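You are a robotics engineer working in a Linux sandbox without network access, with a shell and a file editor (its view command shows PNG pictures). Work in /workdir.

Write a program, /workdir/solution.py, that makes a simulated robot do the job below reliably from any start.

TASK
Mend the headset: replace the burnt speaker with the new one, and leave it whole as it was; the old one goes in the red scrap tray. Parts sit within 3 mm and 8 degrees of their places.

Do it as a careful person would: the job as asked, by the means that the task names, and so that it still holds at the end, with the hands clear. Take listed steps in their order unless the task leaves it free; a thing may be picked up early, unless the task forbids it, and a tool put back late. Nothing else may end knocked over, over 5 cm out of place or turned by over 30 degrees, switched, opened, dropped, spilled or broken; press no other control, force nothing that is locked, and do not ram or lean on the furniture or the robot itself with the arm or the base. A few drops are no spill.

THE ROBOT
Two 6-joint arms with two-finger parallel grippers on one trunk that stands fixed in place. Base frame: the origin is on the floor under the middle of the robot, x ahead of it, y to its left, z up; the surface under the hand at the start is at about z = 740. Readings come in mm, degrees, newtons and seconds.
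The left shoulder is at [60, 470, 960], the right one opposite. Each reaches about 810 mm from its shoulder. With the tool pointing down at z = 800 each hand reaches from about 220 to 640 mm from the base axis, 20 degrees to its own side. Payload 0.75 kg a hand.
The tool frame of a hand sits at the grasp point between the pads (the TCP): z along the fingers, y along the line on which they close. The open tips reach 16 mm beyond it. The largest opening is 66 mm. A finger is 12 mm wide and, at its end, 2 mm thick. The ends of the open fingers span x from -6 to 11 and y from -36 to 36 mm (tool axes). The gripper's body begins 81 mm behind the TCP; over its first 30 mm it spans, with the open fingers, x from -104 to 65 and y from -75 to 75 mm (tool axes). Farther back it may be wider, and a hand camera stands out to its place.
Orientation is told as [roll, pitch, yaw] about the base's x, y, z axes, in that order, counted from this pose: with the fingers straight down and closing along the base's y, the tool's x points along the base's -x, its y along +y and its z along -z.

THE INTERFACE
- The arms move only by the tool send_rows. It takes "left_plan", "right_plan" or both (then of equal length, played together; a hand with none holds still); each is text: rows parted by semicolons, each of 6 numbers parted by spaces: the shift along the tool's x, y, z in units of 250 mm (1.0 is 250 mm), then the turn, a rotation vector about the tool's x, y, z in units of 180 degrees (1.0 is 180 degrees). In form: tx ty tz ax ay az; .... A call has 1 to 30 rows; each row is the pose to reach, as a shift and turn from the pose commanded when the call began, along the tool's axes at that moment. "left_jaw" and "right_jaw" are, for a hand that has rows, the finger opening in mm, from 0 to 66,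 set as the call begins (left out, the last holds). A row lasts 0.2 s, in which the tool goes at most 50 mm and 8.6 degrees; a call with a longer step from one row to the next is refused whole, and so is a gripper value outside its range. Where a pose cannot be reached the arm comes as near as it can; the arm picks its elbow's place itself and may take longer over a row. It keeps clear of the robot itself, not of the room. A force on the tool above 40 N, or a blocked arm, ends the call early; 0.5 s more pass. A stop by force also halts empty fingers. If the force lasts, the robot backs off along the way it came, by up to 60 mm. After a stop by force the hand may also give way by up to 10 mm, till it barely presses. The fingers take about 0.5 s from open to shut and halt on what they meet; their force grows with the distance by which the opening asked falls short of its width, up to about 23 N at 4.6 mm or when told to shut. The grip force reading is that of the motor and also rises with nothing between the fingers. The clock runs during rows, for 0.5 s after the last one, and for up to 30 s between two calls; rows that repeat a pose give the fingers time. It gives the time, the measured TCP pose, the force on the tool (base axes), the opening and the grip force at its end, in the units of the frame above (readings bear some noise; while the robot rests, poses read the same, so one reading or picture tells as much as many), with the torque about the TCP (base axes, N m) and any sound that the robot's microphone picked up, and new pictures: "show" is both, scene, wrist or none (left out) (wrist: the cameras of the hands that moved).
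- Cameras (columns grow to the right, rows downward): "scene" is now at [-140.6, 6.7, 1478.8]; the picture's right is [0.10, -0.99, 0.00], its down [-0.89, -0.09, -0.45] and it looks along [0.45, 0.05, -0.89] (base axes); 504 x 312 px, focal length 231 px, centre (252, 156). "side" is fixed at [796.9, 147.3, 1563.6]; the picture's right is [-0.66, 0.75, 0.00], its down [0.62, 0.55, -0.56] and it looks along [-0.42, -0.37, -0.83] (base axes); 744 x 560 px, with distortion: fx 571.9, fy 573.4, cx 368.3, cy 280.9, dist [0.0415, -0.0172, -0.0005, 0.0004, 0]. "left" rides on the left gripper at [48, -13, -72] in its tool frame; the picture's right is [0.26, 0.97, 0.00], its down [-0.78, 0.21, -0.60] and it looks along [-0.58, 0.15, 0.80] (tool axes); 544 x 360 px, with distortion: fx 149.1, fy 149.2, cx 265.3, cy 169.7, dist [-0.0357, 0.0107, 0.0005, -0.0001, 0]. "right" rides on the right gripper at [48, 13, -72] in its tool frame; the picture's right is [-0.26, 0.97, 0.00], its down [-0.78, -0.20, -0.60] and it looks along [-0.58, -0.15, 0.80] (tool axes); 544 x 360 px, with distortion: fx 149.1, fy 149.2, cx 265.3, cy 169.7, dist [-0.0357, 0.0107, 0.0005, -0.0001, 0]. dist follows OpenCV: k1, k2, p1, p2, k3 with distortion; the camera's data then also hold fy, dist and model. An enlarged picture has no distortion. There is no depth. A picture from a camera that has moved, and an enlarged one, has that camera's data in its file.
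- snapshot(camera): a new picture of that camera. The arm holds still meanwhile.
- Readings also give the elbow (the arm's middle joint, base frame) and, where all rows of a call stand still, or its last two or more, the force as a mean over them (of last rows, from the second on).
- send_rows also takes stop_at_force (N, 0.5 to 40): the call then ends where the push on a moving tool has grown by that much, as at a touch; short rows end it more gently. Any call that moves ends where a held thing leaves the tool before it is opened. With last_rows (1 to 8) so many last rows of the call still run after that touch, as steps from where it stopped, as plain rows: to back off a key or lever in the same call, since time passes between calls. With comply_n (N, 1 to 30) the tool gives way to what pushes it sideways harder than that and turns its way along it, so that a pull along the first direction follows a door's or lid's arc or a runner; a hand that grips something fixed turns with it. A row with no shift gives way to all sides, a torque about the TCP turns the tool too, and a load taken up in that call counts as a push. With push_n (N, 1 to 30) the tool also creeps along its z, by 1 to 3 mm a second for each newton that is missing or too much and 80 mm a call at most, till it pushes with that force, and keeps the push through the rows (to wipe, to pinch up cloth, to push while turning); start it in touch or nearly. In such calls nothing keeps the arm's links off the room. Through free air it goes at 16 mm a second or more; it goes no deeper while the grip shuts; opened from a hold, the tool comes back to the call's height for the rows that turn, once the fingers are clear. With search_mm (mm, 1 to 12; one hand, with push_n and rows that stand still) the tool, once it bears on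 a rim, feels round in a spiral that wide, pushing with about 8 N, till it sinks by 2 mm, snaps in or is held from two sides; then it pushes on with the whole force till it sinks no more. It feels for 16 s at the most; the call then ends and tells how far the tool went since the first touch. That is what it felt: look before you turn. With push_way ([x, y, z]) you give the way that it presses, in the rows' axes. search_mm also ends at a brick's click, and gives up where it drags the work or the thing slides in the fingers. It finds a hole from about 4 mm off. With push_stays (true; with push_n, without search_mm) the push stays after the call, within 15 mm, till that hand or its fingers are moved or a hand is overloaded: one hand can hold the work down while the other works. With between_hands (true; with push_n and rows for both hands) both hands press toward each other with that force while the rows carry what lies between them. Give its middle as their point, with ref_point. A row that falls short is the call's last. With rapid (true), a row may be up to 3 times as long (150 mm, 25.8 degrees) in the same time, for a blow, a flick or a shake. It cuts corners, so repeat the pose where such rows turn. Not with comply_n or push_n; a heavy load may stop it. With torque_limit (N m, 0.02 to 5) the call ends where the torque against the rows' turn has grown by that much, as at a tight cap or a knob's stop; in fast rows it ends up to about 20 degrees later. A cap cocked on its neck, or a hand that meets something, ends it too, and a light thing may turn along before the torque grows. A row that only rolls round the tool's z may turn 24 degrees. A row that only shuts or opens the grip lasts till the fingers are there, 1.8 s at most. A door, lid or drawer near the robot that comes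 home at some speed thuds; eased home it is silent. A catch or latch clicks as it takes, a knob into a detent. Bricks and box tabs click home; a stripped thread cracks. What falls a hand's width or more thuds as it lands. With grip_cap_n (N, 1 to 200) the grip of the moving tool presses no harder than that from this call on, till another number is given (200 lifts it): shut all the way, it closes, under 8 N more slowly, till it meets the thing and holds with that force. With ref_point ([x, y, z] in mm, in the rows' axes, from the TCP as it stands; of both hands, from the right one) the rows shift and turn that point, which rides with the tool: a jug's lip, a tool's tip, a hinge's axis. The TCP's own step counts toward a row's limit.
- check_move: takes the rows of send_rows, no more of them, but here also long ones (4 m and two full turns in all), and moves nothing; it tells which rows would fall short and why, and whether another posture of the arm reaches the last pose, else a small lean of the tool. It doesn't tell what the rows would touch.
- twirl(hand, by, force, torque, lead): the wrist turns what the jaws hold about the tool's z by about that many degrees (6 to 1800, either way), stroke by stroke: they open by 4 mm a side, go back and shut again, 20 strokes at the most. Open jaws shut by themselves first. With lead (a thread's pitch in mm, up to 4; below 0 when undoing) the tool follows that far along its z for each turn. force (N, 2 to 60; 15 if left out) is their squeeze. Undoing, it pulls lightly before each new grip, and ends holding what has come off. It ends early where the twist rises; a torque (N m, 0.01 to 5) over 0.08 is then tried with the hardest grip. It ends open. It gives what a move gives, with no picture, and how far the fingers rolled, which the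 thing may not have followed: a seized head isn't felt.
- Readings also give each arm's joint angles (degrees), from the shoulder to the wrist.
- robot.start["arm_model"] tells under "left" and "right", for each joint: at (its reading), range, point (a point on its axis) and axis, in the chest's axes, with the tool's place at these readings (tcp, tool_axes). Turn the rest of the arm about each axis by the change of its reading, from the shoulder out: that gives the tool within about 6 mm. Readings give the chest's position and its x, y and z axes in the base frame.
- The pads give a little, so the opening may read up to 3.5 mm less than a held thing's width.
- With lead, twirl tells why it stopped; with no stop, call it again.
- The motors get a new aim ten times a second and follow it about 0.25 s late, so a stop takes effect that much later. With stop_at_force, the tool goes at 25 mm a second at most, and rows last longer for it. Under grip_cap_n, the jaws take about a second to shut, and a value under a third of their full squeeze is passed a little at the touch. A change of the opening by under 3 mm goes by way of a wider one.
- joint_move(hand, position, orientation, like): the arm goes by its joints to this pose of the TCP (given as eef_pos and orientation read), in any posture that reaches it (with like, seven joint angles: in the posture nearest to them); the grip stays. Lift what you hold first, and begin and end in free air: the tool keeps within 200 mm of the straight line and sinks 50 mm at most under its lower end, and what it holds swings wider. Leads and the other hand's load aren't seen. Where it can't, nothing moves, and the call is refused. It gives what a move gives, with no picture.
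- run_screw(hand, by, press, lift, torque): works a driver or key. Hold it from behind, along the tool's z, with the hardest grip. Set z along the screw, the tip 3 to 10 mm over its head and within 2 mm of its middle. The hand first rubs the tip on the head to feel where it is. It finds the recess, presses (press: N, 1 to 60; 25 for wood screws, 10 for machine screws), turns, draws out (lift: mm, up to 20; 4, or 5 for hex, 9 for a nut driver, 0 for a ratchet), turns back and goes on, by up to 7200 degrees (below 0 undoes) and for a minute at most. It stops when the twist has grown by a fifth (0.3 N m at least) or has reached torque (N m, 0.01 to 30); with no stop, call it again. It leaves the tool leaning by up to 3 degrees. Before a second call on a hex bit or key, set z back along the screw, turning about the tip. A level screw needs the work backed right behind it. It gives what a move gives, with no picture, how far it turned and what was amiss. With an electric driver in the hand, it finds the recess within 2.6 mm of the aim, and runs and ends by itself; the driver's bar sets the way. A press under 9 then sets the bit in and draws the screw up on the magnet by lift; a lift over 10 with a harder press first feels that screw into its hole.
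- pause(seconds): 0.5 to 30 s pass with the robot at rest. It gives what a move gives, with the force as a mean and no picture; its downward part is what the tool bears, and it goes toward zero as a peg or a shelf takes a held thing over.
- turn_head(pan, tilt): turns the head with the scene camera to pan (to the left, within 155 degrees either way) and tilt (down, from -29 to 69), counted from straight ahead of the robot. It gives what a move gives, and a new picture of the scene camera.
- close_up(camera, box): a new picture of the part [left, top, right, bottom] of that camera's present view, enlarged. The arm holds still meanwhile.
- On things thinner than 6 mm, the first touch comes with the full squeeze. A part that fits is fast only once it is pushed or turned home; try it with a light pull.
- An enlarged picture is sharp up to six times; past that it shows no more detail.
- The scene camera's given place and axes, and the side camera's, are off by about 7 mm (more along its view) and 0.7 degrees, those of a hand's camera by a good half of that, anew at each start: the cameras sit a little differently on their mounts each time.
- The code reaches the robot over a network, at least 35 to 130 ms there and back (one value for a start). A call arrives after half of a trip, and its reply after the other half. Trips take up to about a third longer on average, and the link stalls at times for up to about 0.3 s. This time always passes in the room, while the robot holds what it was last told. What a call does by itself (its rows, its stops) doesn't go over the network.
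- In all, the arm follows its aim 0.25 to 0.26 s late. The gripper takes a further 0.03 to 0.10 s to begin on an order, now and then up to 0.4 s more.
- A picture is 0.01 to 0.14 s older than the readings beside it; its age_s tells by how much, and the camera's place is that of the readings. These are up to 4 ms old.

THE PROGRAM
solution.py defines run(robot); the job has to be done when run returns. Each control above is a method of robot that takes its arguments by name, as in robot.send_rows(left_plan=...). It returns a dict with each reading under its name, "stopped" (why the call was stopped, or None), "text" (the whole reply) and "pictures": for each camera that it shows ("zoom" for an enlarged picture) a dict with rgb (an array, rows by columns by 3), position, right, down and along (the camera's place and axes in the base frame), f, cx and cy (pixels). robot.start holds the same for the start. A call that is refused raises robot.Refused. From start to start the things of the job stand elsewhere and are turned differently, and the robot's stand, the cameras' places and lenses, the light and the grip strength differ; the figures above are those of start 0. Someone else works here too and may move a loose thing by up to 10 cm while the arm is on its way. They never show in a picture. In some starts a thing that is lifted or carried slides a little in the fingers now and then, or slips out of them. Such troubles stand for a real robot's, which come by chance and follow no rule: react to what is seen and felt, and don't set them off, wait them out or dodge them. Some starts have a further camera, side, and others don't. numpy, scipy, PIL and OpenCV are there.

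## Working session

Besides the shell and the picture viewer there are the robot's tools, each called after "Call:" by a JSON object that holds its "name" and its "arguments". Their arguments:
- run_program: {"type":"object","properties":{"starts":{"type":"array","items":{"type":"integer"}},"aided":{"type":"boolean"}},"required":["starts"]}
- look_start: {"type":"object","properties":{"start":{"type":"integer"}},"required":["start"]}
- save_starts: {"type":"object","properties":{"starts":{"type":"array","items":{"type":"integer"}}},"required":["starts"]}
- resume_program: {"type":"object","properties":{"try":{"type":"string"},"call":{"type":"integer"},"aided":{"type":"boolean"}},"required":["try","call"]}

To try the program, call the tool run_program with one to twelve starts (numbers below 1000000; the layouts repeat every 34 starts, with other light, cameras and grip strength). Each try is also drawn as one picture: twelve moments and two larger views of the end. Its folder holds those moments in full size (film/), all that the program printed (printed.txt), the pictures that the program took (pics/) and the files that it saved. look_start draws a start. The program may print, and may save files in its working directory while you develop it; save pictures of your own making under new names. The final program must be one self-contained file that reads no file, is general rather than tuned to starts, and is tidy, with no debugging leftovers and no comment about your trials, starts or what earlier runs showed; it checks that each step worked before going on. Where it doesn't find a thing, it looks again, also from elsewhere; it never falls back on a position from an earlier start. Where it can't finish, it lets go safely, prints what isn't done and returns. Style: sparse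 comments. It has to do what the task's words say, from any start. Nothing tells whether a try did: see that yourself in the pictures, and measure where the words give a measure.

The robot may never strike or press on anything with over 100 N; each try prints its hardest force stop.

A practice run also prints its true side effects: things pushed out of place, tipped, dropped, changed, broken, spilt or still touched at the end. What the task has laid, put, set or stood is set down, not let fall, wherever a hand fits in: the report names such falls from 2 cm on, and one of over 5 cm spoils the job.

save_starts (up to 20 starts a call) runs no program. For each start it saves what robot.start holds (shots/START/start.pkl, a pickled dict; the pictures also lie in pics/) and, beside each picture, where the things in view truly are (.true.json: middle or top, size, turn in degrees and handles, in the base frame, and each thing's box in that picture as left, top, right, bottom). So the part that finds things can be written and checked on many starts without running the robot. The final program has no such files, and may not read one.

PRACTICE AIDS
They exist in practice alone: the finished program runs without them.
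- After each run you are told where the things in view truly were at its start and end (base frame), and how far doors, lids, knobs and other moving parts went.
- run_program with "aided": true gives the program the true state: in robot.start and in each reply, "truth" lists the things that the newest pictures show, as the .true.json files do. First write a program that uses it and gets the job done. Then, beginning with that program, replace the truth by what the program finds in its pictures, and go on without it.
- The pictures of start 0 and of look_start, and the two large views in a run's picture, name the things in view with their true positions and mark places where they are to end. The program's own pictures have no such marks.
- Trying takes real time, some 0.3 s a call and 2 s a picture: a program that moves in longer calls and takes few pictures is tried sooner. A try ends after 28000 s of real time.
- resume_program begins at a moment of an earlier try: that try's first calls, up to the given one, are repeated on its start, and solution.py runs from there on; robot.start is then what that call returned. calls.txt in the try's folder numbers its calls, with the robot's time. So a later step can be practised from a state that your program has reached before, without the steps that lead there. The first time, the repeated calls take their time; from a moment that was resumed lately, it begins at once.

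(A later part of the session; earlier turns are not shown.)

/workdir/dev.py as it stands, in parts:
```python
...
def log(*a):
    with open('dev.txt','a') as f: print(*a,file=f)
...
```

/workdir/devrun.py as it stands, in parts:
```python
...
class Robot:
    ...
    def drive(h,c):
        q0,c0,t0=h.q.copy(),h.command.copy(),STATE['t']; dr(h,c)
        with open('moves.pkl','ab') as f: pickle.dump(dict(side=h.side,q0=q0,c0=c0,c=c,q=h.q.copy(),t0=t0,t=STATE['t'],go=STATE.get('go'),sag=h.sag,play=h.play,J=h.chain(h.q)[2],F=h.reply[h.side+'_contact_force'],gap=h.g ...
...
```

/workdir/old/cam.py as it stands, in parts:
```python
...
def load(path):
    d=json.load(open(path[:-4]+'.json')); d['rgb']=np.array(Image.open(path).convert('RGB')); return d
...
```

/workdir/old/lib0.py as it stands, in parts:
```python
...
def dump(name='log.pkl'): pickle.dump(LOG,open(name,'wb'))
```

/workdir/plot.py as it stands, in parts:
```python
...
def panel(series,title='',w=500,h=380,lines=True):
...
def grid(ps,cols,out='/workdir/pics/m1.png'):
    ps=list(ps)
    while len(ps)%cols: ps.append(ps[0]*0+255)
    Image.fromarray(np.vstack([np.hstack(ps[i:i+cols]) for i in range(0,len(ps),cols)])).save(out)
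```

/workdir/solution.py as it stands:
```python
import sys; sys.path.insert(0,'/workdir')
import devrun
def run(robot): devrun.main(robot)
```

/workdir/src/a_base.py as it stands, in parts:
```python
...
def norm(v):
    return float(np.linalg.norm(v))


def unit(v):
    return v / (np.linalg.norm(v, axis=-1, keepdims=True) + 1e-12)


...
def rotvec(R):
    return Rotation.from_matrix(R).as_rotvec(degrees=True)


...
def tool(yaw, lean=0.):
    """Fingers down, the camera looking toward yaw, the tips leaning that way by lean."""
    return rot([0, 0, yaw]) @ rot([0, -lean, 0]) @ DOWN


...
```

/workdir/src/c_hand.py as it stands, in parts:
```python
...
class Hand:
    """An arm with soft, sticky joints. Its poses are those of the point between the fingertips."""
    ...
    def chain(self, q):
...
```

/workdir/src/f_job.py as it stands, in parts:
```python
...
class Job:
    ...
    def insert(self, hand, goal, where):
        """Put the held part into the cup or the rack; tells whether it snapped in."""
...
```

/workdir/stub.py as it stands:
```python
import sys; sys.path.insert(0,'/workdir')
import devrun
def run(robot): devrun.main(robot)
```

```bash
cd /workdir && cat devrun.py && cat mv.py mv2.py mv3.py lg.sh ed.py
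```

```text
"""Instrumented run of src/* (logs to dev.txt, views to views.pkl)."""
from dev import *
import cv2,time,traceback,functools
STATE=dict(job=None,C=None,depth=0,n=0,t=0)
def truth(reply):
    if 'truth' in reply and STATE['C'] is not None:
        STATE['T']=[(t['name'],np.array(t['centre'])-STATE['C'],t.get('tilt'),t.get('yaw')) for t in reply['truth'] if 'centre' in t]
KEY={'ear pad':'ear pad','dust screen':'screen','pin':'pin','plate':'plate','gasket':'gasket','burnt speaker':'burnt','new speaker':'new speaker'}
def tstr(part):
    c=[t for t in STATE.get('T',()) if KEY[part.name] in t[0]]
    if not c: return ''
    t=min(c,key=lambda t:S.norm(t[1]-part.pose.p)); return ' TRUE %s t%s y%s'%(F(t[1],0),t[2],t[3])
def L(*a): log('%6.1f'%STATE['t']+' '*STATE['depth'],*a)
class Robot:
    def __init__(s,r): s.r=r; s.Refused=r.Refused; s.start=r.start
    def __getattr__(s,n):
        f=getattr(s.r,n)
        def g(**k):
            STATE['n']+=1
            try: r=f(**k)
            except s.Refused as e: L('REFUSED',n,e); raise
            STATE['t']=r.get('time',STATE['t'])
            if n in('snapshot','close_up','turn_head'): truth(r)
            extra=' | '.join(l for l in r['text'].split('\n') if l.startswith('heard'))
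            if r.get('stopped') or extra: L('!!',r.get('stopped') or '',extra)
            return r
        return g
def store(tag,view,h=None):
    v=S.copy.copy(view); v.rgb=cv2.imencode('.jpg',np.round(v.rgb/v.gain).clip(0,255).astype(np.uint8),[1,95,cv2.IMWRITE_JPEG_SAMPLING_FACTOR,cv2.IMWRITE_JPEG_SAMPLING_FACTOR_444])[1]
    v.free=np.packbits(v.free>.5,axis=1); v.packed=True; v.blurred={}
    d=dict(tag=tag,view=v,truth=STATE.get('T'),fits=[],time=STATE['t'])
    if h is not None: d.update(pose=h.pose(),q=h.q.copy(),gap=h.gap,side=h.side,error=h.error.copy(),mount=h.mount)
    flush(); STATE['pending']=d; STATE['k']=STATE.get('k',-1)+1; STATE['view']=view
def flush():
    d=STATE.pop('pending',None)
    if d:
        with open('views.pkl','ab') as f: pickle.dump(d,f)
def wrapm(cls,name,after=None,before=None):
    f=getattr(cls,name)
    @functools.wraps(f)
    def g(self,*a,**k):
        if before: before(self,*a,**k); STATE['depth']+=1
        try: r=f(self,*a,**k)
        except Exception as e:
            if before: L('raised',type(e).__name__,e)
            raise
        finally:
            if before: STATE['depth']-=1
        if after: after(self,r,*a,**k)
        return r
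    setattr(cls,name,g)
def shape_name(sh):
    for n in('PAD','SCREEN','GASKET','SPEAKER','PIN','HELD_PIN','PLATE','CUP','RACK_TOP'):
        full=getattr(S,n)
        for i,pc in enumerate(full):
            if pc is sh[0]: return n+('' if len(sh)==len(full) else '[%d:%d]'%(i,i+len(sh)))
def instrument():
    H,J=S.Hand,S.Job
    wrapm(H,'go',lambda h,r,p,R,force=None,straight=False:L(h.side[0],'go',F(p),'miss',F(r),'' if force is None else 'f%.1f'%force,'F%s'%F(h.reply[h.side+'_contact_force'],0) if force else ''))
    dr=H.drive; go=H.go
    def drive(h,c):
        q0,c0,t0=h.q.copy(),h.command.copy(),STATE['t']; dr(h,c)
        with open('moves.pkl','ab') as f: pickle.dump(dict(side=h.side,q0=q0,c0=c0,c=c,q=h.q.copy(),t0=t0,t=STATE['t'],go=STATE.get('go'),sag=h.sag,play=h.play,J=h.chain(h.q)[2],F=h.reply[h.side+'_contact_force'],gap=h.gap),f)
    def go2(h,p,R,force=None,straight=False):
        STATE['go']=(h.solve(p,R),force,straight); return go(h,p,R,force,straight)
    H.drive=drive; H.go=go2
    wrapm(J,'hole_filled',lambda j,r,*a:L('hole filled',r))
    wrapm(J,'feel_tip',lambda j,r,*a:L('feel tip -> held',F(j.held.p)))
    wrapm(H,'grip',lambda h,r,gap,*a:L('grip',gap,'->',h.gap))
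    wrapm(H,'calibrate',lambda h,r:L('calib',r,F(h.mount[0])))
    def lk(h,v): store('look',v,h); L('look #%d'%STATE['k'],h.agree,'jump',F(h.pose().p-STATE['p0']))
    f=H.look
    def look(h): STATE['p0']=h.pose().p; v=f(h); lk(h,v); return v
    H.look=look
    wrapm(H,'zoom',lambda h,v,P:(store('zoom',v,h),L('zoom #%d'%STATE['k'],'call',STATE['n'])))
    wrapm(J,'head_zoom',lambda j,v,P:(store('head',v),L('headzoom #%d'%STATE['k'])))
    fit=S.fit; search=S.search
    def fit2(shape,view,pose,doubt,front=(),**k):
        r=fit(shape,view,pose,doubt,front,**k)
        if not STATE.get('quiet'):
            v=STATE['view']; T=S.compose(S.Pose(v.p,v.R),S.inverse(S.Pose(view.p,view.R))); P=S.compose(T,r[0])
            L('  fit',shape_name(shape),PS(P),'d',F(r[0].p-pose.p),'q%.2f'%r[1])
            if 'pending' in STATE: STATE['pending']['fits'].append((shape_name(shape),P,r[1],S.compose(T,pose)))
        return r
    def search2(*a):
        STATE['quiet']=1; r=search(*a); STATE['quiet']=0; L('  search',' '.join('%s%.2f'%(F(p.p,0),q) for p,q in sorted(r,key=lambda r:-r[1])[:4])); return r
    S.fit=fit2; S.search=search2
    ft=S.find_tray
    def ft2(*a):
        r=ft(*a); L('  tray',r[0] is not None and F(r[0]),'%.2f'%r[1],[F(t[1],0) for t in STATE.get('T',()) if 'tray' in t[0]]); return r
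    S.find_tray=ft2
    def planned(j,g,part,goal):
        if g.hand:
            p,R=S.compose(part.pose,S.inverse(g.held)); L('plan',g.hand.side,'cost %.1f yaw %.0f lean %.0f turn %.0f'%(g.cost,S.bearing(-R[:,0]),np.degrees(np.arcsin(-R[2,0])),g.turn),'off',F(p-part.pose.p),'goal',F(goal.p))
    wrapm(J,'plan',planned)
    for n in('pick','locate','press'): wrapm(J,n,before=lambda j,*a,n=n:L(n.upper(),[x.name for x in a if isinstance(x,S.Part)]))
    wrapm(J,'carry',before=lambda j,p,*a:L('=== CARRY',p.name,'call',STATE['n']))
    for n in('set_down','insert'): wrapm(J,n,before=lambda j,*a,n=n:L(n.upper()))
    wrapm(J,'work',lambda j,r,*a:L('work ->',r),lambda j,h,pose,way,*a:L('work',way))
    wrapm(J,'lower',lambda j,r,*a:L('lowered, short %.1f'%r))
    wrapm(J,'measure',lambda j,r,h,p:L('measure',r,PS(p.pose)+tstr(p)))
    wrapm(J,'see_held',lambda j,r,h,v:L('held',r,F(j.held.p),PS(j.holding.pose)+tstr(j.holding)))
    wrapm(J,'seated',lambda j,r,h,p:L('SEATED',r,PS(p.pose)+tstr(p),'cup',PS(j.cup)))
def main(robot,body=None):
    for t in robot.start.get('truth',()):
        if t['name']=='black ear pad' and STATE['C'] is None: STATE['C']=np.array(t['centre'])*[1,1,0]
    instrument(); t0=time.time()
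    try: (body or S.run)(Robot(robot))
    except Exception: log(traceback.format_exc()); print(traceback.format_exc()[-600:])
    flush(); log('END real %.0f s, calls %d'%(time.time()-t0,STATE['n']))
from dev import *
def moves(run):
    out=[]
    for fn in sorted(glob.glob('/workdir/runs/%s*/moves.pkl'%run)):
        f=open(fn,'rb')
        while True:
            try: d=pickle.load(f); d['run']=fn.split('/')[-2]; out.append(d)
            except EOFError: break
    return out
if __name__=='__main__':
    M=moves(sys.argv[1]); a,b=float(sys.argv[2]),float(sys.argv[3])
    for m in M:
        if a<=m['t']<=b: print('%6.1f %s %.1f'%(m['t'],m['side'][0],m['t']-m['t0']),'dc',F(m['c']-m['c0'],2),'dq',F(m['q']-m['q0'],2),'off',F(m['q']-m['c'],2),'miss',F(m['q']-m['go'][0],2),m['go'][1])
from mv import *
import plot
M=[m for m in moves('039') if m['go'][1] in(None,0)]
q0=np.array([m['q0'] for m in M]);q=np.array([m['q'] for m in M]);c=np.array([m['c'] for m in M]);c0=np.array([m['c0'] for m in M]);J=np.array([m['J'] for m in M])
dq=q-q0; off=q-c; dc=np.einsum('nij,nj->ni',J,c-c0); sh=np.linalg.norm(dc[:,:3],axis=1); ro=np.linalg.norm(dc[:,3:],axis=1)
ps=[]
for j in range(6):
    x=np.sign(dq[:,j])*np.log10(1+abs(dq[:,j])/.05)
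    ps.append(plot.panel([(x[k],off[k,j].clip(-1.5,3)) for k in (ro<.5,(ro>=.5)&(ro<2),ro>=2)],'J%d off vs log dq'%j,lines=False,w=540))
ps.append(plot.panel([(np.log10(ro+.01),off[:,3].clip(-1.5,1.5))],'J5 off vs log rot',lines=False,w=540))
ps.append(plot.panel([(np.log10(sh+.01),off[:,3].clip(-1.5,1.5))],'J5 off vs log shift',lines=False,w=540))
ps.append(plot.panel([(q[:,4],off[:,3].clip(-1.5,1.5))],'J5 off vs q6',lines=False,w=540))
plot.grid(ps,3)
from mv import *
from S import *
import plot
M=[m for m in moves('039_start2') if m['go'][1] in(None,0) and m['side']=='left']
class R_: pass
r=R_(); r.start=pickle.load(open('shots/2/start.pkl','rb')); h=Hand(r,'left')
X=[];Y=[]
for m in M:
    dq=m['q']-m['q0']; way=np.sign(dq)
    ok=(abs(dq[1:3])>.08).all()
    aim=m['q']-vec(0,1.3,.4,0,.1,0)+way*vec(.13,.97,.36,.05,.1,.15)
    aim[0]=m['c'][0] if abs(dq[0])<.05 else aim[0]
    if not ok: continue
    p,R,_=h.chain(m['c']); p1,R1,_=h.chain(aim)
    e=Rotation.from_matrix(R@DOWN).as_euler('xyz',degrees=True); e1=Rotation.from_matrix(R1@DOWN).as_euler('xyz',degrees=True)
    X.append(np.r_[p,e]); Y.append(np.r_[p1-p,wrap(e1-e)])
X=np.array(X);Y=np.array(Y); print(len(X),1.48*np.median(abs(Y-np.median(Y,0)),0))
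ps=[]
for k in range(6):
    per=np.geomspace(.08,6,6000); y=(Y[:,k]-np.median(Y[:,k])); y=y.clip(-2*y.std(),2*y.std())
    pw=abs(np.exp(2j*np.pi*X[:,k][None]/per[:,None])@y)/np.sqrt(len(y))/y.std(); b=pw.argmax(); print(k,per[b],pw[b])
    ps.append(plot.panel([(X[:,k]%per[b],y)],'%d per %.3f'%(k,per[b]),lines=False,w=540))
plot.grid(ps,3)
#!/bin/bash
# lg.sh RUN [from] [to] : short log
sed -n "${2:-1},${3:-99999}p" runs/$1*/dev.txt | grep -n -E "CARRY|!!|raised|SEATED|held|plan|lowered|measure|feel|work ->|PRESS|LOCATE|REFUSED|END|hole" | cut -c1-150
def sub(p,*pairs):
    s=open(p).read()
    for a,b in pairs:
        assert s.count(a)==1,(p,a,s.count(a))
        s=s.replace(a,b)
    open(p,'w').write(s)
def between(p,a,b,new):
    s=open(p).read(); i=s.index(a); j=s.index(b,i) if b else len(s)
    open(p,'w').write(s[:i]+new+s[j:])
```

```bash
cd /workdir && ls runs | tail -20 && cat dev.py | head -80 && ls runs/041* && nproc && free -g
```

```text
033_start2
034_start2
035_start2
036_start0
036_start1
036_start12
036_start13
036_start22
036_start23
036_start27
036_start5
037_start2
037_start5
038_start2
038_start5
039_start2
039_start5
039_start8
040_start2
041_start2
"""dev helpers: exec the src parts into one namespace, log pictures, checkpoint."""
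import glob,pickle,sys,types,os
import numpy as np
np.set_printoptions(precision=2,suppress=True,linewidth=220)
S=types.ModuleType('S'); sys.modules['S']=S
for f in sorted(glob.glob('/workdir/src/*.py')): exec(compile(open(f).read(),f,'exec'),S.__dict__)
def log(*a):
    with open('dev.txt','a') as f: print(*a,file=f)
def F(v,n=1): return '['+' '.join('%.*f'%(n,a) for a in v)+']'
def st(h,tag=''):
    p,R=h.pose(); r=h.reply
    extra=' | '.join(l for l in r['text'].split('\n') if not l.startswith(('left','right','time','chest','head')))
    log(f"{r['time']:.1f}",h.side[0],tag,F(p),'off',F(h.q-h.command),'F',F(r[h.side+'_contact_force'],0),'gap',h.gap,r['stopped'] or '',extra)
def keep(tag,view,h=None,**kw):
    v=S.copy.copy(view); v.rgb=np.round(v.rgb/v.gain).astype(np.uint8); v.free=np.packbits(v.free>.5,axis=1); v.packed=True; v.blurred={}
    d=dict(tag=tag,view=v,**kw)
    if h is not None: d.update(pose=h.pose(),q=h.q.copy(),gap=h.gap,side=h.side,error=h.error.copy(),mount=h.mount,time=h.reply['time'])
    with open('views.pkl','ab') as f: pickle.dump(d,f)
    return view
def views(run,want=None):
    out=[]
    if not run.startswith('runs'): run=glob.glob('/workdir/runs/%s*'%run)[0]
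    with open(run+'/views.pkl','rb') as f:
        k=-1
        while True:
            try: d=pickle.load(f)
            except EOFError: return out
            k+=1; d['k']=k
            if want and not want(d): continue
            v=d['view']
            if v.rgb.ndim<3: v.rgb=S.cv2.imdecode(v.rgb,1)
            if getattr(v,'packed',False): v.free=np.unpackbits(v.free,axis=1)[:,:v.rgb.shape[1]]
            if not hasattr(v,'gain'): v.gain=np.array([.85,.8,.8])
            v.rgb=v.rgb.astype(np.float32)*np.float32(v.gain); v.free=v.free.astype(np.float32); v.blurred={}; out.append(d)
class P(pickle.Pickler):
    def persistent_id(s,o): return 'robot' if o is s.robot else None
def save(name,obj,robot,t=None):
    with open(name+'.ckpt','wb') as f: p=P(f); p.robot=robot; p.dump(obj)
    log('CHECKPOINT',name,t)
def restore(path,robot):
    u=pickle.Unpickler(open('/workdir/runs/'+path+'.ckpt','rb')); u.persistent_load=lambda i:robot
    return u.load()
def draw(im,uv,col=(255,0,255),r=14):
    import cv2
    for u,v in np.reshape(uv,(-1,2)):
        if abs(u)<1e4 and abs(v)<1e4: cv2.circle(im,(int(u*16),int(v*16)),r,col,-1,cv2.LINE_AA,4)
def sheet(ims,cols=3,w=544,out='/workdir/pics/m1.png',tags=None):
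    import cv2
    from PIL import Image
    h=int(w*360/544); ims=[cv2.resize(np.clip(i,0,255).astype(np.uint8),(w,h),interpolation=cv2.INTER_AREA) for i in ims]
    for k,i in enumerate(ims): cv2.putText(i,str(tags[k] if tags else k),(3,12),0,.45,(255,255,0),1,cv2.LINE_AA)
    while len(ims)%cols: ims.append(ims[0]*0)
    Image.fromarray(np.vstack([np.hstack(ims[i:i+cols]) for i in range(0,len(ims),cols)])).save(out)
def overlay(view,shape,pose,hidden=(),im=None,col=(0,255,0)):
    if im is None: im=np.ascontiguousarray((255*(view.rgb.clip(0,255)/255)**.8).astype(np.uint8))
    e=S.trace(shape,view,pose,hidden)[0]
    if len(e): draw(im,view.project(e[:,0]@pose.R.T+pose.p),col,12)
    return im
def PS(pose):
    r=S.rotvec(S.swing(S.UP,pose.R[:,2])); return F(pose.p)+' t'+F(r[:2])+' y%.1f'%S.bearing((S.swing(pose.R[:,2],S.UP)@pose.R)[:,0])
calls.txt
dev.txt
film
film.png
pics
printed.txt
solution.py
2
               total        used        free      shared  buff/cache   available
Mem:               3           0           3           0           0           3
Swap:              0           0           0
```

```bash
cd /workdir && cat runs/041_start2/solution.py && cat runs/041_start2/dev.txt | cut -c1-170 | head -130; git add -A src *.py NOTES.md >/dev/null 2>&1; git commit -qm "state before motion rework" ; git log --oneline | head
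```

```text
import sys; sys.path.insert(0,'/workdir')
from dev import *
from S import *
def run(robot):
    h=Hand(robot,'left'); h.board=Pose(vec(423,20,0),np.eye(3))
    R=tool(-45,18); p=vec(0,100,900)
    for step,dp,dy in ((5,0,0),(5,.01,0),(5,.05,0),(5,.2,0),(5,0,.2),(5,0,1),(1.5,0,0),(5,0,0)):
        h.go(p+30*UP,R); h.go(p+8*UP,R); h.go(p,R)
        P0,R0,_=h.chain(h.command); out=[]; c=h.command.copy()
        for k in range(1,17):
            Rk=rot([0,0,dy*k])@rot(np.cross(heading(-45),UP)*dp*k)@R0; Pk=P0-step*k*UP
            for _ in range(5):
                a,B,J=h.chain(c); c=c+np.linalg.solve(J,np.r_[Pk-a,rotvec(Rk@B.T)])
            h.drive(c); a,B,_=h.chain(h.q); out.append(np.r_[h.q-c,a-Pk,rotvec(B@Rk.T)])
        out=np.array(out); log(step,dp,dy,F(np.diff(out,axis=0).std(0)/1.414,2),'J6',F(out[:,4],2))
5 0 0 [0.01 0.05 0.08 0.01 0.07 0.01 0.26 0.15 0.24 0.02 0.03 0.01] J6 [0.43 0.44 0.44 0.49 0.38 0.38 0.46 0.34 0.41 0.42 0.47 0.33 0.53 0.47 0.31 0.35]
5 0.01 0 [0.01 0.03 0.05 0.01 0.05 0.02 0.15 0.17 0.33 0.03 0.03 0.02] J6 [0.10 0.26 0.15 0.14 0.21 0.22 0.21 0.29 0.30 0.31 0.37 0.30 0.39 0.44 0.40 0.43]
5 0.05 0 [0.01 0.05 0.12 0.04 0.15 0.04 0.27 0.23 0.27 0.07 0.07 0.02] J6 [-0.04 0.05 0.09 0.17 0.27 0.33 0.50 0.49 0.52 0.48 0.67 0.80 0.80 0.04 0.10 0.12]
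5 0.2 0 [0.01 0.07 0.19 0.04 0.28 0.10 0.21 0.22 0.36 0.12 0.13 0.07] J6 [0.30 0.62 0.08 0.55 0.76 0.38 0.60 -0.00 0.38 0.68 0.18 0.45 0.77 0.33 0.57 0.16]
5 0 0.2 [0.04 0.06 0.09 0.12 0.14 0.25 0.23 0.16 0.23 0.10 0.05 0.18] J6 [0.20 0.20 0.31 0.24 0.14 0.33 0.53 0.42 0.28 0.27 0.35 -0.18 0.18 0.22 0.34 0.32]
5 0 1 [0.07 0.09 0.20 0.23 0.26 0.31 0.36 0.33 0.33 0.16 0.11 0.16] J6 [0.35 0.66 -0.06 0.39 0.27 0.53 0.76 0.08 0.34 0.46 0.82 0.55 0.10 -0.14 0.15 0.32]
1.5 0 0 [0.01 0.04 0.05 0.00 0.07 0.00 0.10 0.09 0.41 0.01 0.01 0.00] J6 [0.05 0.18 0.21 0.08 0.19 0.25 0.21 0.06 0.18 0.25 0.26 0.12 0.23 0.19 0.25 0.09]
5 0 0 [0.01 0.05 0.07 0.01 0.05 0.04 0.20 0.19 0.30 0.03 0.02 0.04] J6 [0.32 0.41 0.37 0.44 0.28 0.35 0.35 0.44 0.41 0.38 0.38 0.34 0.39 0.39 0.32 0.45]bash: git: command not found
bash: git: command not found
```

```bash
cd /workdir && mkdir -p bak && cp -r src bak/src_0340 && cat > solution.py <<'EOF'
import sys; sys.path.insert(0,'/workdir')
from dev import *
from S import *
def run(robot):
    h=Hand(robot,'left'); h.board=Pose(vec(423,20,0),np.eye(3))
    rng=np.random.default_rng(1); out=[]
    R=tool(-28,11); p=vec(-30,100,960)
    h.go(p,R); h.go(p,R); c0=h.command.copy()
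    v=vec(.6,.6,-.7,.7,.8,.9)
    for rep in range(6):
        for s in (1,-1):
            for k in range(-9,7):
                c=c0+s*v*(k+rng.uniform(-.2,.2,6))
                h.drive(c); r=h.reply
                out.append(dict(s=s,k=k,c=c,q=h.q.copy(),P=h.chain(c)[:2],pos=r['left_eef_pos'],ori=r['left_orientation'],joints=r['left_joint angles'],t=r['time'],Q=h.chain(h.q)[:2]))
    pickle.dump(out,open('out.pkl','wb')); log(r['text'])
EOF
```

```text
(no output)
```

Call:
{"name": "run_program", "arguments": {"starts": [2]}}

```text
start 2: the program ran to its end; ended at 149 s after 194 calls; force stops 0; side effects: none; picture: runs/042_start2/film.png
truly, at the start (base frame, mm): new speaker middle [324.0, -85.0, 758.0], turned -99.0 degrees; red dust screen middle [423.0, 20.0, 777.0], turned -90.0 degrees; black ear pad middle [423.0, 20.0, 780.0], turned -90.0 degrees; scrap top [312.0, -232.0, 755.0], turned -158.0 degrees; red scrap tray middle [312.0, -232.0, 760.0], turned -158.0 degrees; black headset middle [482.0, -49.0, 772.0], turned -90.0 degrees; blue project board middle [452.0, 2.0, 765.0], turned -90.0 degrees
truly, at the end (base frame, mm): new speaker middle [324.0, -85.0, 758.0], turned -99.0 degrees; red dust screen middle [423.0, 20.0, 777.0], turned -90.0 degrees; black ear pad middle [423.0, 20.0, 780.0], turned -90.0 degrees; scrap top [312.0, -232.0, 755.0], turned -158.0 degrees; red scrap tray middle [312.0, -232.0, 760.0], turned -158.0 degrees; blue project board middle [452.0, 2.0, 765.0], turned -90.0 degrees; black headset middle [482.0, -49.0, 772.0], turned -90.0 degrees; blue t-shirt middle [619.0, 464.0, 773.0]; headset leaflet middle [782.0, -58.0, 873.0], turned -85.0 degrees; cream basket middle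 [632.0, 470.0, 770.0], turned -90.0 degrees
```

```bash
cd /workdir && cat runs/042_start2/dev.txt | head -30; cat > q1.py <<'EOF'
from dev import *
from S import *
import plot
O=pickle.load(open('runs/042_start2/out.pkl','rb'))
class R_: pass
r=R_(); r.start=pickle.load(open('shots/2/start.pkl','rb')); h=Hand(r,'left')
O=[o for o in O if o['k']>-5]
off=np.array([o['q']-o['c'] for o in O]); s=np.array([o['s'] for o in O]); kk=np.array([o['k'] for o in O])
for sg in (1,-1): print(sg,np.median(off[s==sg],0),off[s==sg].std(0))
E=[];A=[];T=[]
for o,d in zip(O,off):
    aim=o['q']-off[s==o['s']].mean(0)
    p,R,_=h.chain(aim); p0,R0=o['P']
    E.append(np.r_[p-p0,rotvec(R@R0.T)]); T.append(np.r_[R0.T@(p-p0),rotvec(R0.T@R)]); A.append((p,R,p0,R0))
E=np.array(E);T=np.array(T); print('base',E.std(0),'tool',T.std(0)); print(np.corrcoef(E.T))
def scanp(name,X,Y,per):
    y=Y-Y.mean(); pw=abs(np.exp(2j*np.pi*X[None]/per[:,None])@y)/np.sqrt(len(y))/y.std(); b=pw.argmax(); print(name,'%.4f %.1f'%(per[b],pw[b]))
for nm,f,per in (('pos',lambda p,R:p,np.geomspace(.2,6,20000)),('euler',lambda p,R:Rotation.from_matrix(R@DOWN).as_euler('xyz',degrees=True),np.geomspace(.1,3,20000)),
   ('rv',lambda p,R:rotvec(R@DOWN),np.geomspace(.1,3,20000)),('quat',lambda p,R:Rotation.from_matrix(R@DOWN).as_quat(),np.geomspace(.001,.03,20000)),('mat',lambda p,R:R.ravel(),np.geomspace(.002,.05,20000))):
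    X=np.array([f(a[2],a[3]) for a in A]); Y=np.array([f(a[0],a[1]) for a in A])-X
    for k in range(X.shape[1]): scanp(nm+str(k),X[:,k],Y[:,k],per)
D=np.array([np.r_[a[1].T@(b[0]-a[0]),rotvec(a[1].T@b[1])] for a,b,k in zip(A,A[1:],kk[1:]) if k>-4])
for k in range(6):
    per=np.geomspace(.2,3,5000); pw=abs(np.exp(2j*np.pi*D[:,k][None]/per[:,None]).mean(1))*(per<3*D[:,k].std()); print('rel',k,per[pw.argmax()],pw.max())
plot.grid([plot.panel([(M[s==g,a],M[s==g,b]) for g in (1,-1)],'%s %d %d'%(n,a,b),lines=False,w=400) for n,M in (('base',E),('tool',T)) for a,b in ((0,1),(0,2),(3,4),(3,5))],4)
EOF
python3 q1.py
```

```text
time: 149.1
left_eef_pos: [421.5, 149.2, 975.2]
left_orientation: [4.4, -14.4, -31.5]
left_contact_force: [3.0, -3.2, 1.0]
left_moment: [0.03, 0.09, 0.02]
left_finger_gap: 65.9
left_grasp_force: 0.1
left_joint angles: [44.7, 16.9, 0.0, 84.9, -8.3, 65.3, 16.3]
left_elbow: [163.5, 367.8, 1231.4]
right_eef_pos: [323.2, -141.0, 1009.9]
right_orientation: [-0.9, 0.4, 0.3]
right_contact_force: [0.2, -0.8, 0.3]
right_moment: [0.0, 0.03, 0.0]
right_finger_gap: 66.2
right_grasp_force: 0.1
right_joint angles: [51.5, 13.1, 0.0, 82.4, -0.2, 85.4, 51.1]
right_elbow: [139.9, -369.2, 1237.0]
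chest position: [-0.1, -0.0, 960.0]
chest axes: [[1.0, 0.0, 0.0], [0.0, 1.0, 0.0], [0.0, 0.0, 1.0]]
head pan, tilt: [-19.7, 49.8]
1 [-0.1   0.22  1.02 -0.24 -0.25 -0.17] [0.08 0.08 0.13 0.13 0.15 0.16]
-1 [ 0.1   1.88 -0.08  0.21  0.35  0.17] [0.07 0.1  0.15 0.15 0.17 0.21]
base [0.3  0.32 0.35 0.12 0.12 0.14] tool [0.26 0.36 0.35 0.12 0.12 0.13]
[[ 1.    0.36  0.02 -0.03  0.04 -0.06]
 [ 0.36  1.   -0.01  0.02  0.18  0.02]
 [ 0.02 -0.01  1.   -0.32 -0.13  0.05]
 [-0.03  0.02 -0.32  1.    0.01  0.14]
 [ 0.04  0.18 -0.13  0.01  1.    0.04]
 [-0.06  0.02  0.05  0.14  0.04  1.  ]]
pos0 2.0727 2.5
pos1 0.5075 2.4
pos2 4.8841 2.4
euler0 0.5501 2.2
euler1 0.2021 2.1
euler2 0.1962 2.2
rv0 0.3008 1.7
rv1 0.1206 2.2
rv2 0.2628 2.2
quat0 0.0300 1.8
quat1 0.0010 2.2
quat2 0.0022 2.1
quat3 0.0039 1.8
mat0 0.0031 2.4
mat1 0.0031 2.0
mat2 0.0034 2.4
mat3 0.0025 2.1
mat4 0.0049 1.8
mat5 0.0141 2.0
mat6 0.0021 2.4
mat7 0.0093 2.3
mat8 0.0072 1.6
rel 0 0.37838791682796835 0.18983921153218225
rel 1 0.23927802290843259 0.23246586170250247
rel 2 0.4977158872270411 0.19069618528380866
rel 3 1.0054393296919282 0.5911860839256884
rel 4 1.898113037023421 0.7486159085662526
rel 5 0.5932086327635964 0.5238598922746548
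```

View /workdir/pics/m1.png

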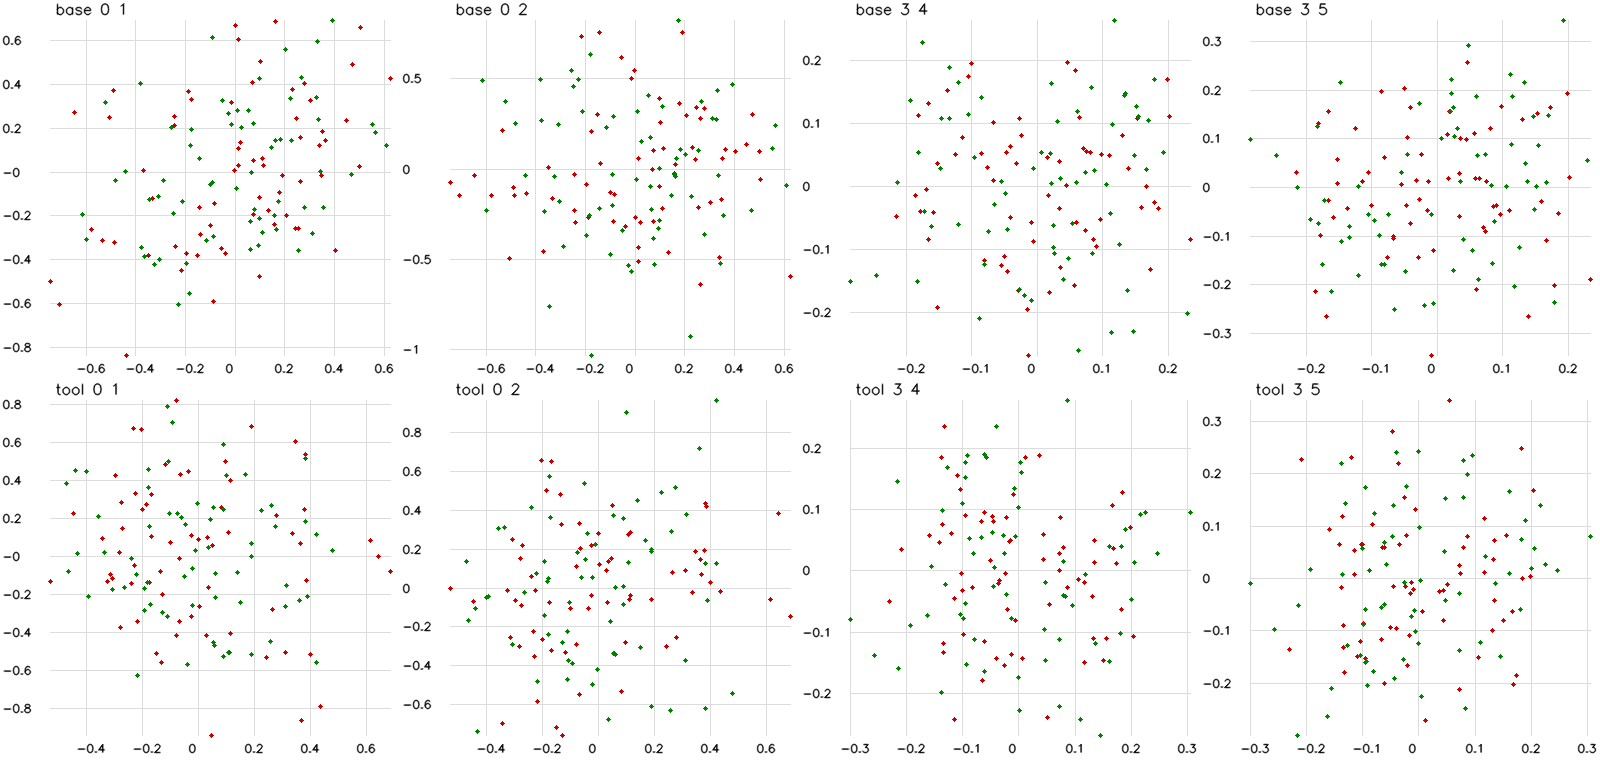

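```bash
cd /workdir && cat >> q1.py <<'EOF'
DC=np.array([np.r_[a[3].T@(b[2]-a[2]),rotvec(a[3].T@b[3])] for a,b,k in zip(A,A[1:],kk[1:]) if k>-4])
sg=np.sign(DC[:,4])[:,None]
ps=[plot.panel([((DC*sg)[:,k],(D*sg)[:,k])],'rel %d: done vs asked'%k,lines=False,w=400) for k in (3,4,5,2)]
X=np.array([Rotation.from_matrix(a[3]@DOWN).as_euler('xyz',degrees=True) for a in A]);Y=np.array([Rotation.from_matrix(a[1]@DOWN).as_euler('xyz',degrees=True) for a in A])
ps+=[plot.panel([(X[:,k],(Y-X)[:,k])],'euler %d err vs value'%k,lines=False,w=400) for k in range(3)]
ps+=[plot.panel([(E[:-1,4],E[1:,4])],'lag',lines=False,w=400)]
plot.grid(ps,4)
for k in range(6): print(k,'lag corr %.2f'%np.corrcoef(E[:-1,k],E[1:,k])[0,1])
EOF
python3 q1.py | tail -6
```

```text
0 lag corr -0.14
1 lag corr -0.28
2 lag corr 0.14
3 lag corr -0.05
4 lag corr -0.02
5 lag corr 0.02
```

View /workdir/pics/m1.png

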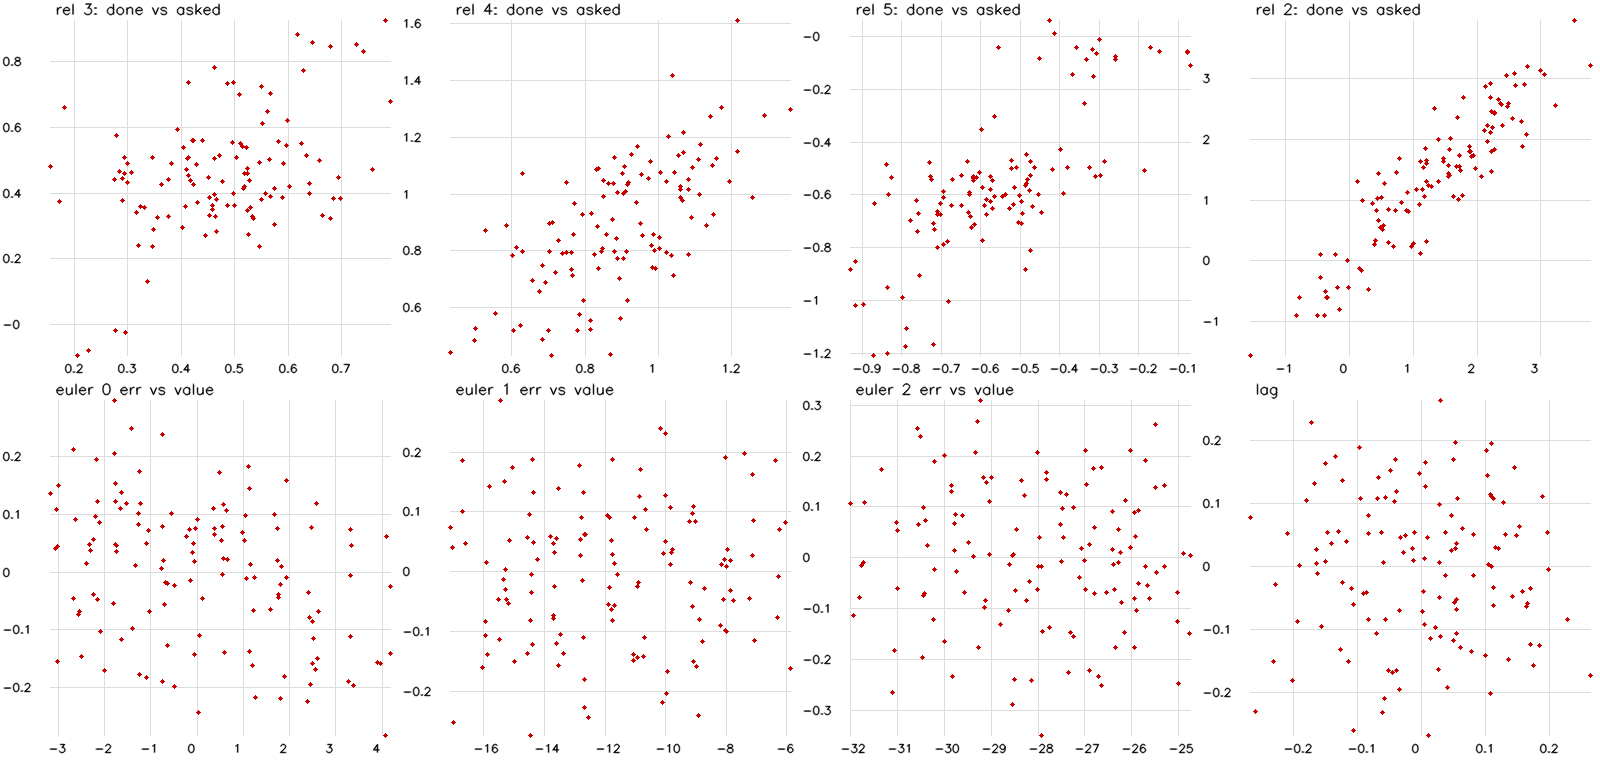

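```bash
cd /workdir && cat >> q1.py <<'EOF'
DB=np.array([np.r_[b[0]-a[0],rotvec(b[1]@a[1].T)] for a,b,k in zip(A,A[1:],kk[1:]) if k>-4])
plot.grid([plot.panel([((M*sg)[:,a],(M*sg)[:,b])],'%s %d %d'%(n,a,b),lines=False,w=400) for n,M in (('tool',D),('base',DB)) for a,b in ((3,4),(3,5),(4,5),(0,2))],4)
# 3-D lattice search on absolute representations
def lat(name,X,lo,hi):
    X=X-X.mean(0); best=[]
    rng=np.random.default_rng(0); K=rng.normal(size=(400000,3)); K*=(1/rng.uniform(lo,hi,len(K))/np.linalg.norm(K,axis=1))[:,None]
    pw=np.concatenate([abs(np.exp(2j*np.pi*K[i:i+20000]@X.T).mean(1)) for i in range(0,len(K),20000)])
    for i in np.argsort(-pw)[:6]: print(name,'%.2f'%pw[i],unit(K[i]),'%.3f'%(1/norm(K[i])))
lat('relrot',D[:,3:],.25,.6)
EOF
python3 q1.py | tail -6
```

```text
relrot 0.62 [-0.43 -0.07 -0.9 ] 0.550
relrot 0.61 [0.39 0.1  0.92] 0.559
relrot 0.61 [-0.39 -0.11 -0.91] 0.548
relrot 0.61 [0.44 0.07 0.89] 0.545
relrot 0.61 [0.41 0.1  0.91] 0.539
relrot 0.61 [0.43 0.08 0.9 ] 0.529
```

View /workdir/pics/m1.png

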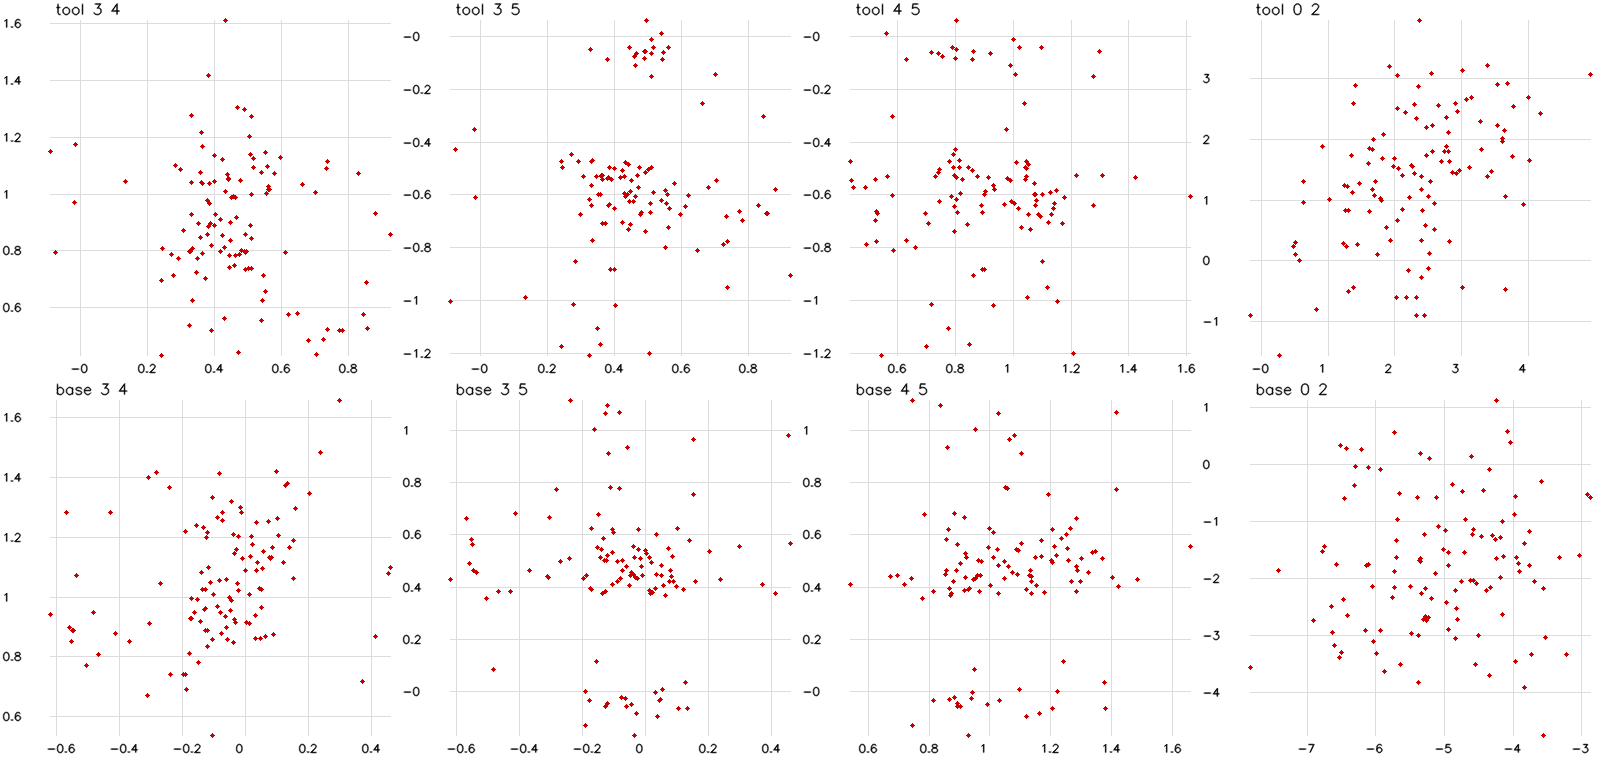

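```bash
cd /workdir && cp stub.py solution.py
for r in 037_start5 038_start5 039_start5; do echo == $r; grep -n -B9 -A2 "left the tool" runs/$r/dev.txt | cut -c1-130 | head -44; done
```

```text
== 037_start5
27-  25.2   zoom #5 call 20
28-  25.2     fit PAD [-0.6 -1.4 782.3] t[-1.9 -0.4] y-0.0 d [-0.6 -1.4 2.3] q0.63
29-  25.2   measure True [-0.6 -1.4 782.3] t[0.0 0.0] y0.0 TRUE [0 0 780] t0 y-90.0
30-  27.4   l go [22.5 26.2 799.3] miss [0.8 0.4 0.3]  
31-  28.3   l go [22.5 26.2 793.7] miss [0.2 -0.7 0.2] f0.0 
32-  29.2   l go [22.5 26.2 787.8] miss [0.1 -0.5 0.4] f0.0 
33-  29.2   lowered, short 0.4
34-  32.2   grip 0 -> 14.2
35-  32.2   work 1
36:  33.8    !! stopped (left hand): the held thing left the tool; the commanded pose is now the measured one 
37-  33.8    l go [23.5 25.2 789.9] miss [2.3 -2.1 5.6] f-1.0 F[-0 1 -1]
38-  33.8    raised Lost 
== 038_start5
== 039_start5
38-  32.7    l go [9.8 32.1 785.1] miss [-0.0 -0.1 -1.2] f-2.2 F[1 -2 -3]
39-  33.5    l go [9.8 32.1 785.7] miss [-0.1 -0.1 -1.3] f-3.4 F[3 -3 -4]
40-  34.4    l go [9.8 32.1 786.2] miss [-0.1 -0.1 -1.4] f-4.7 F[2 -3 -5]
41-  35.3    l go [9.8 32.1 786.6] miss [0.2 -0.2 -0.7] f-6.1 F[2 -2 -5]
42-  36.1    l go [9.8 32.1 787.7] miss [0.4 -0.2 -0.3] f-6.8 F[1 -1 -5]
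43-  37.0    l go [9.8 32.1 789.2] miss [0.5 -0.5 -0.2] f-7.1 F[1 -1 -6]
44-  37.9    l go [9.8 32.1 790.8] miss [0.7 -0.7 -1.0] f-7.4 F[3 -3 -8]
45-  38.8    !!  heard: pop
46-  38.8    l go [9.8 32.1 791.6] miss [3.5 -3.4 9.7] f-8.3 F[1 -1 -2]
47:  40.1    !! stopped (left hand): the held thing left the tool; the commanded pose is now the measured one 
48-  40.1    l go [9.8 32.1 801.3] miss [0.3 -0.2 -0.4] f0.0 
49-  40.1   work -> True
```

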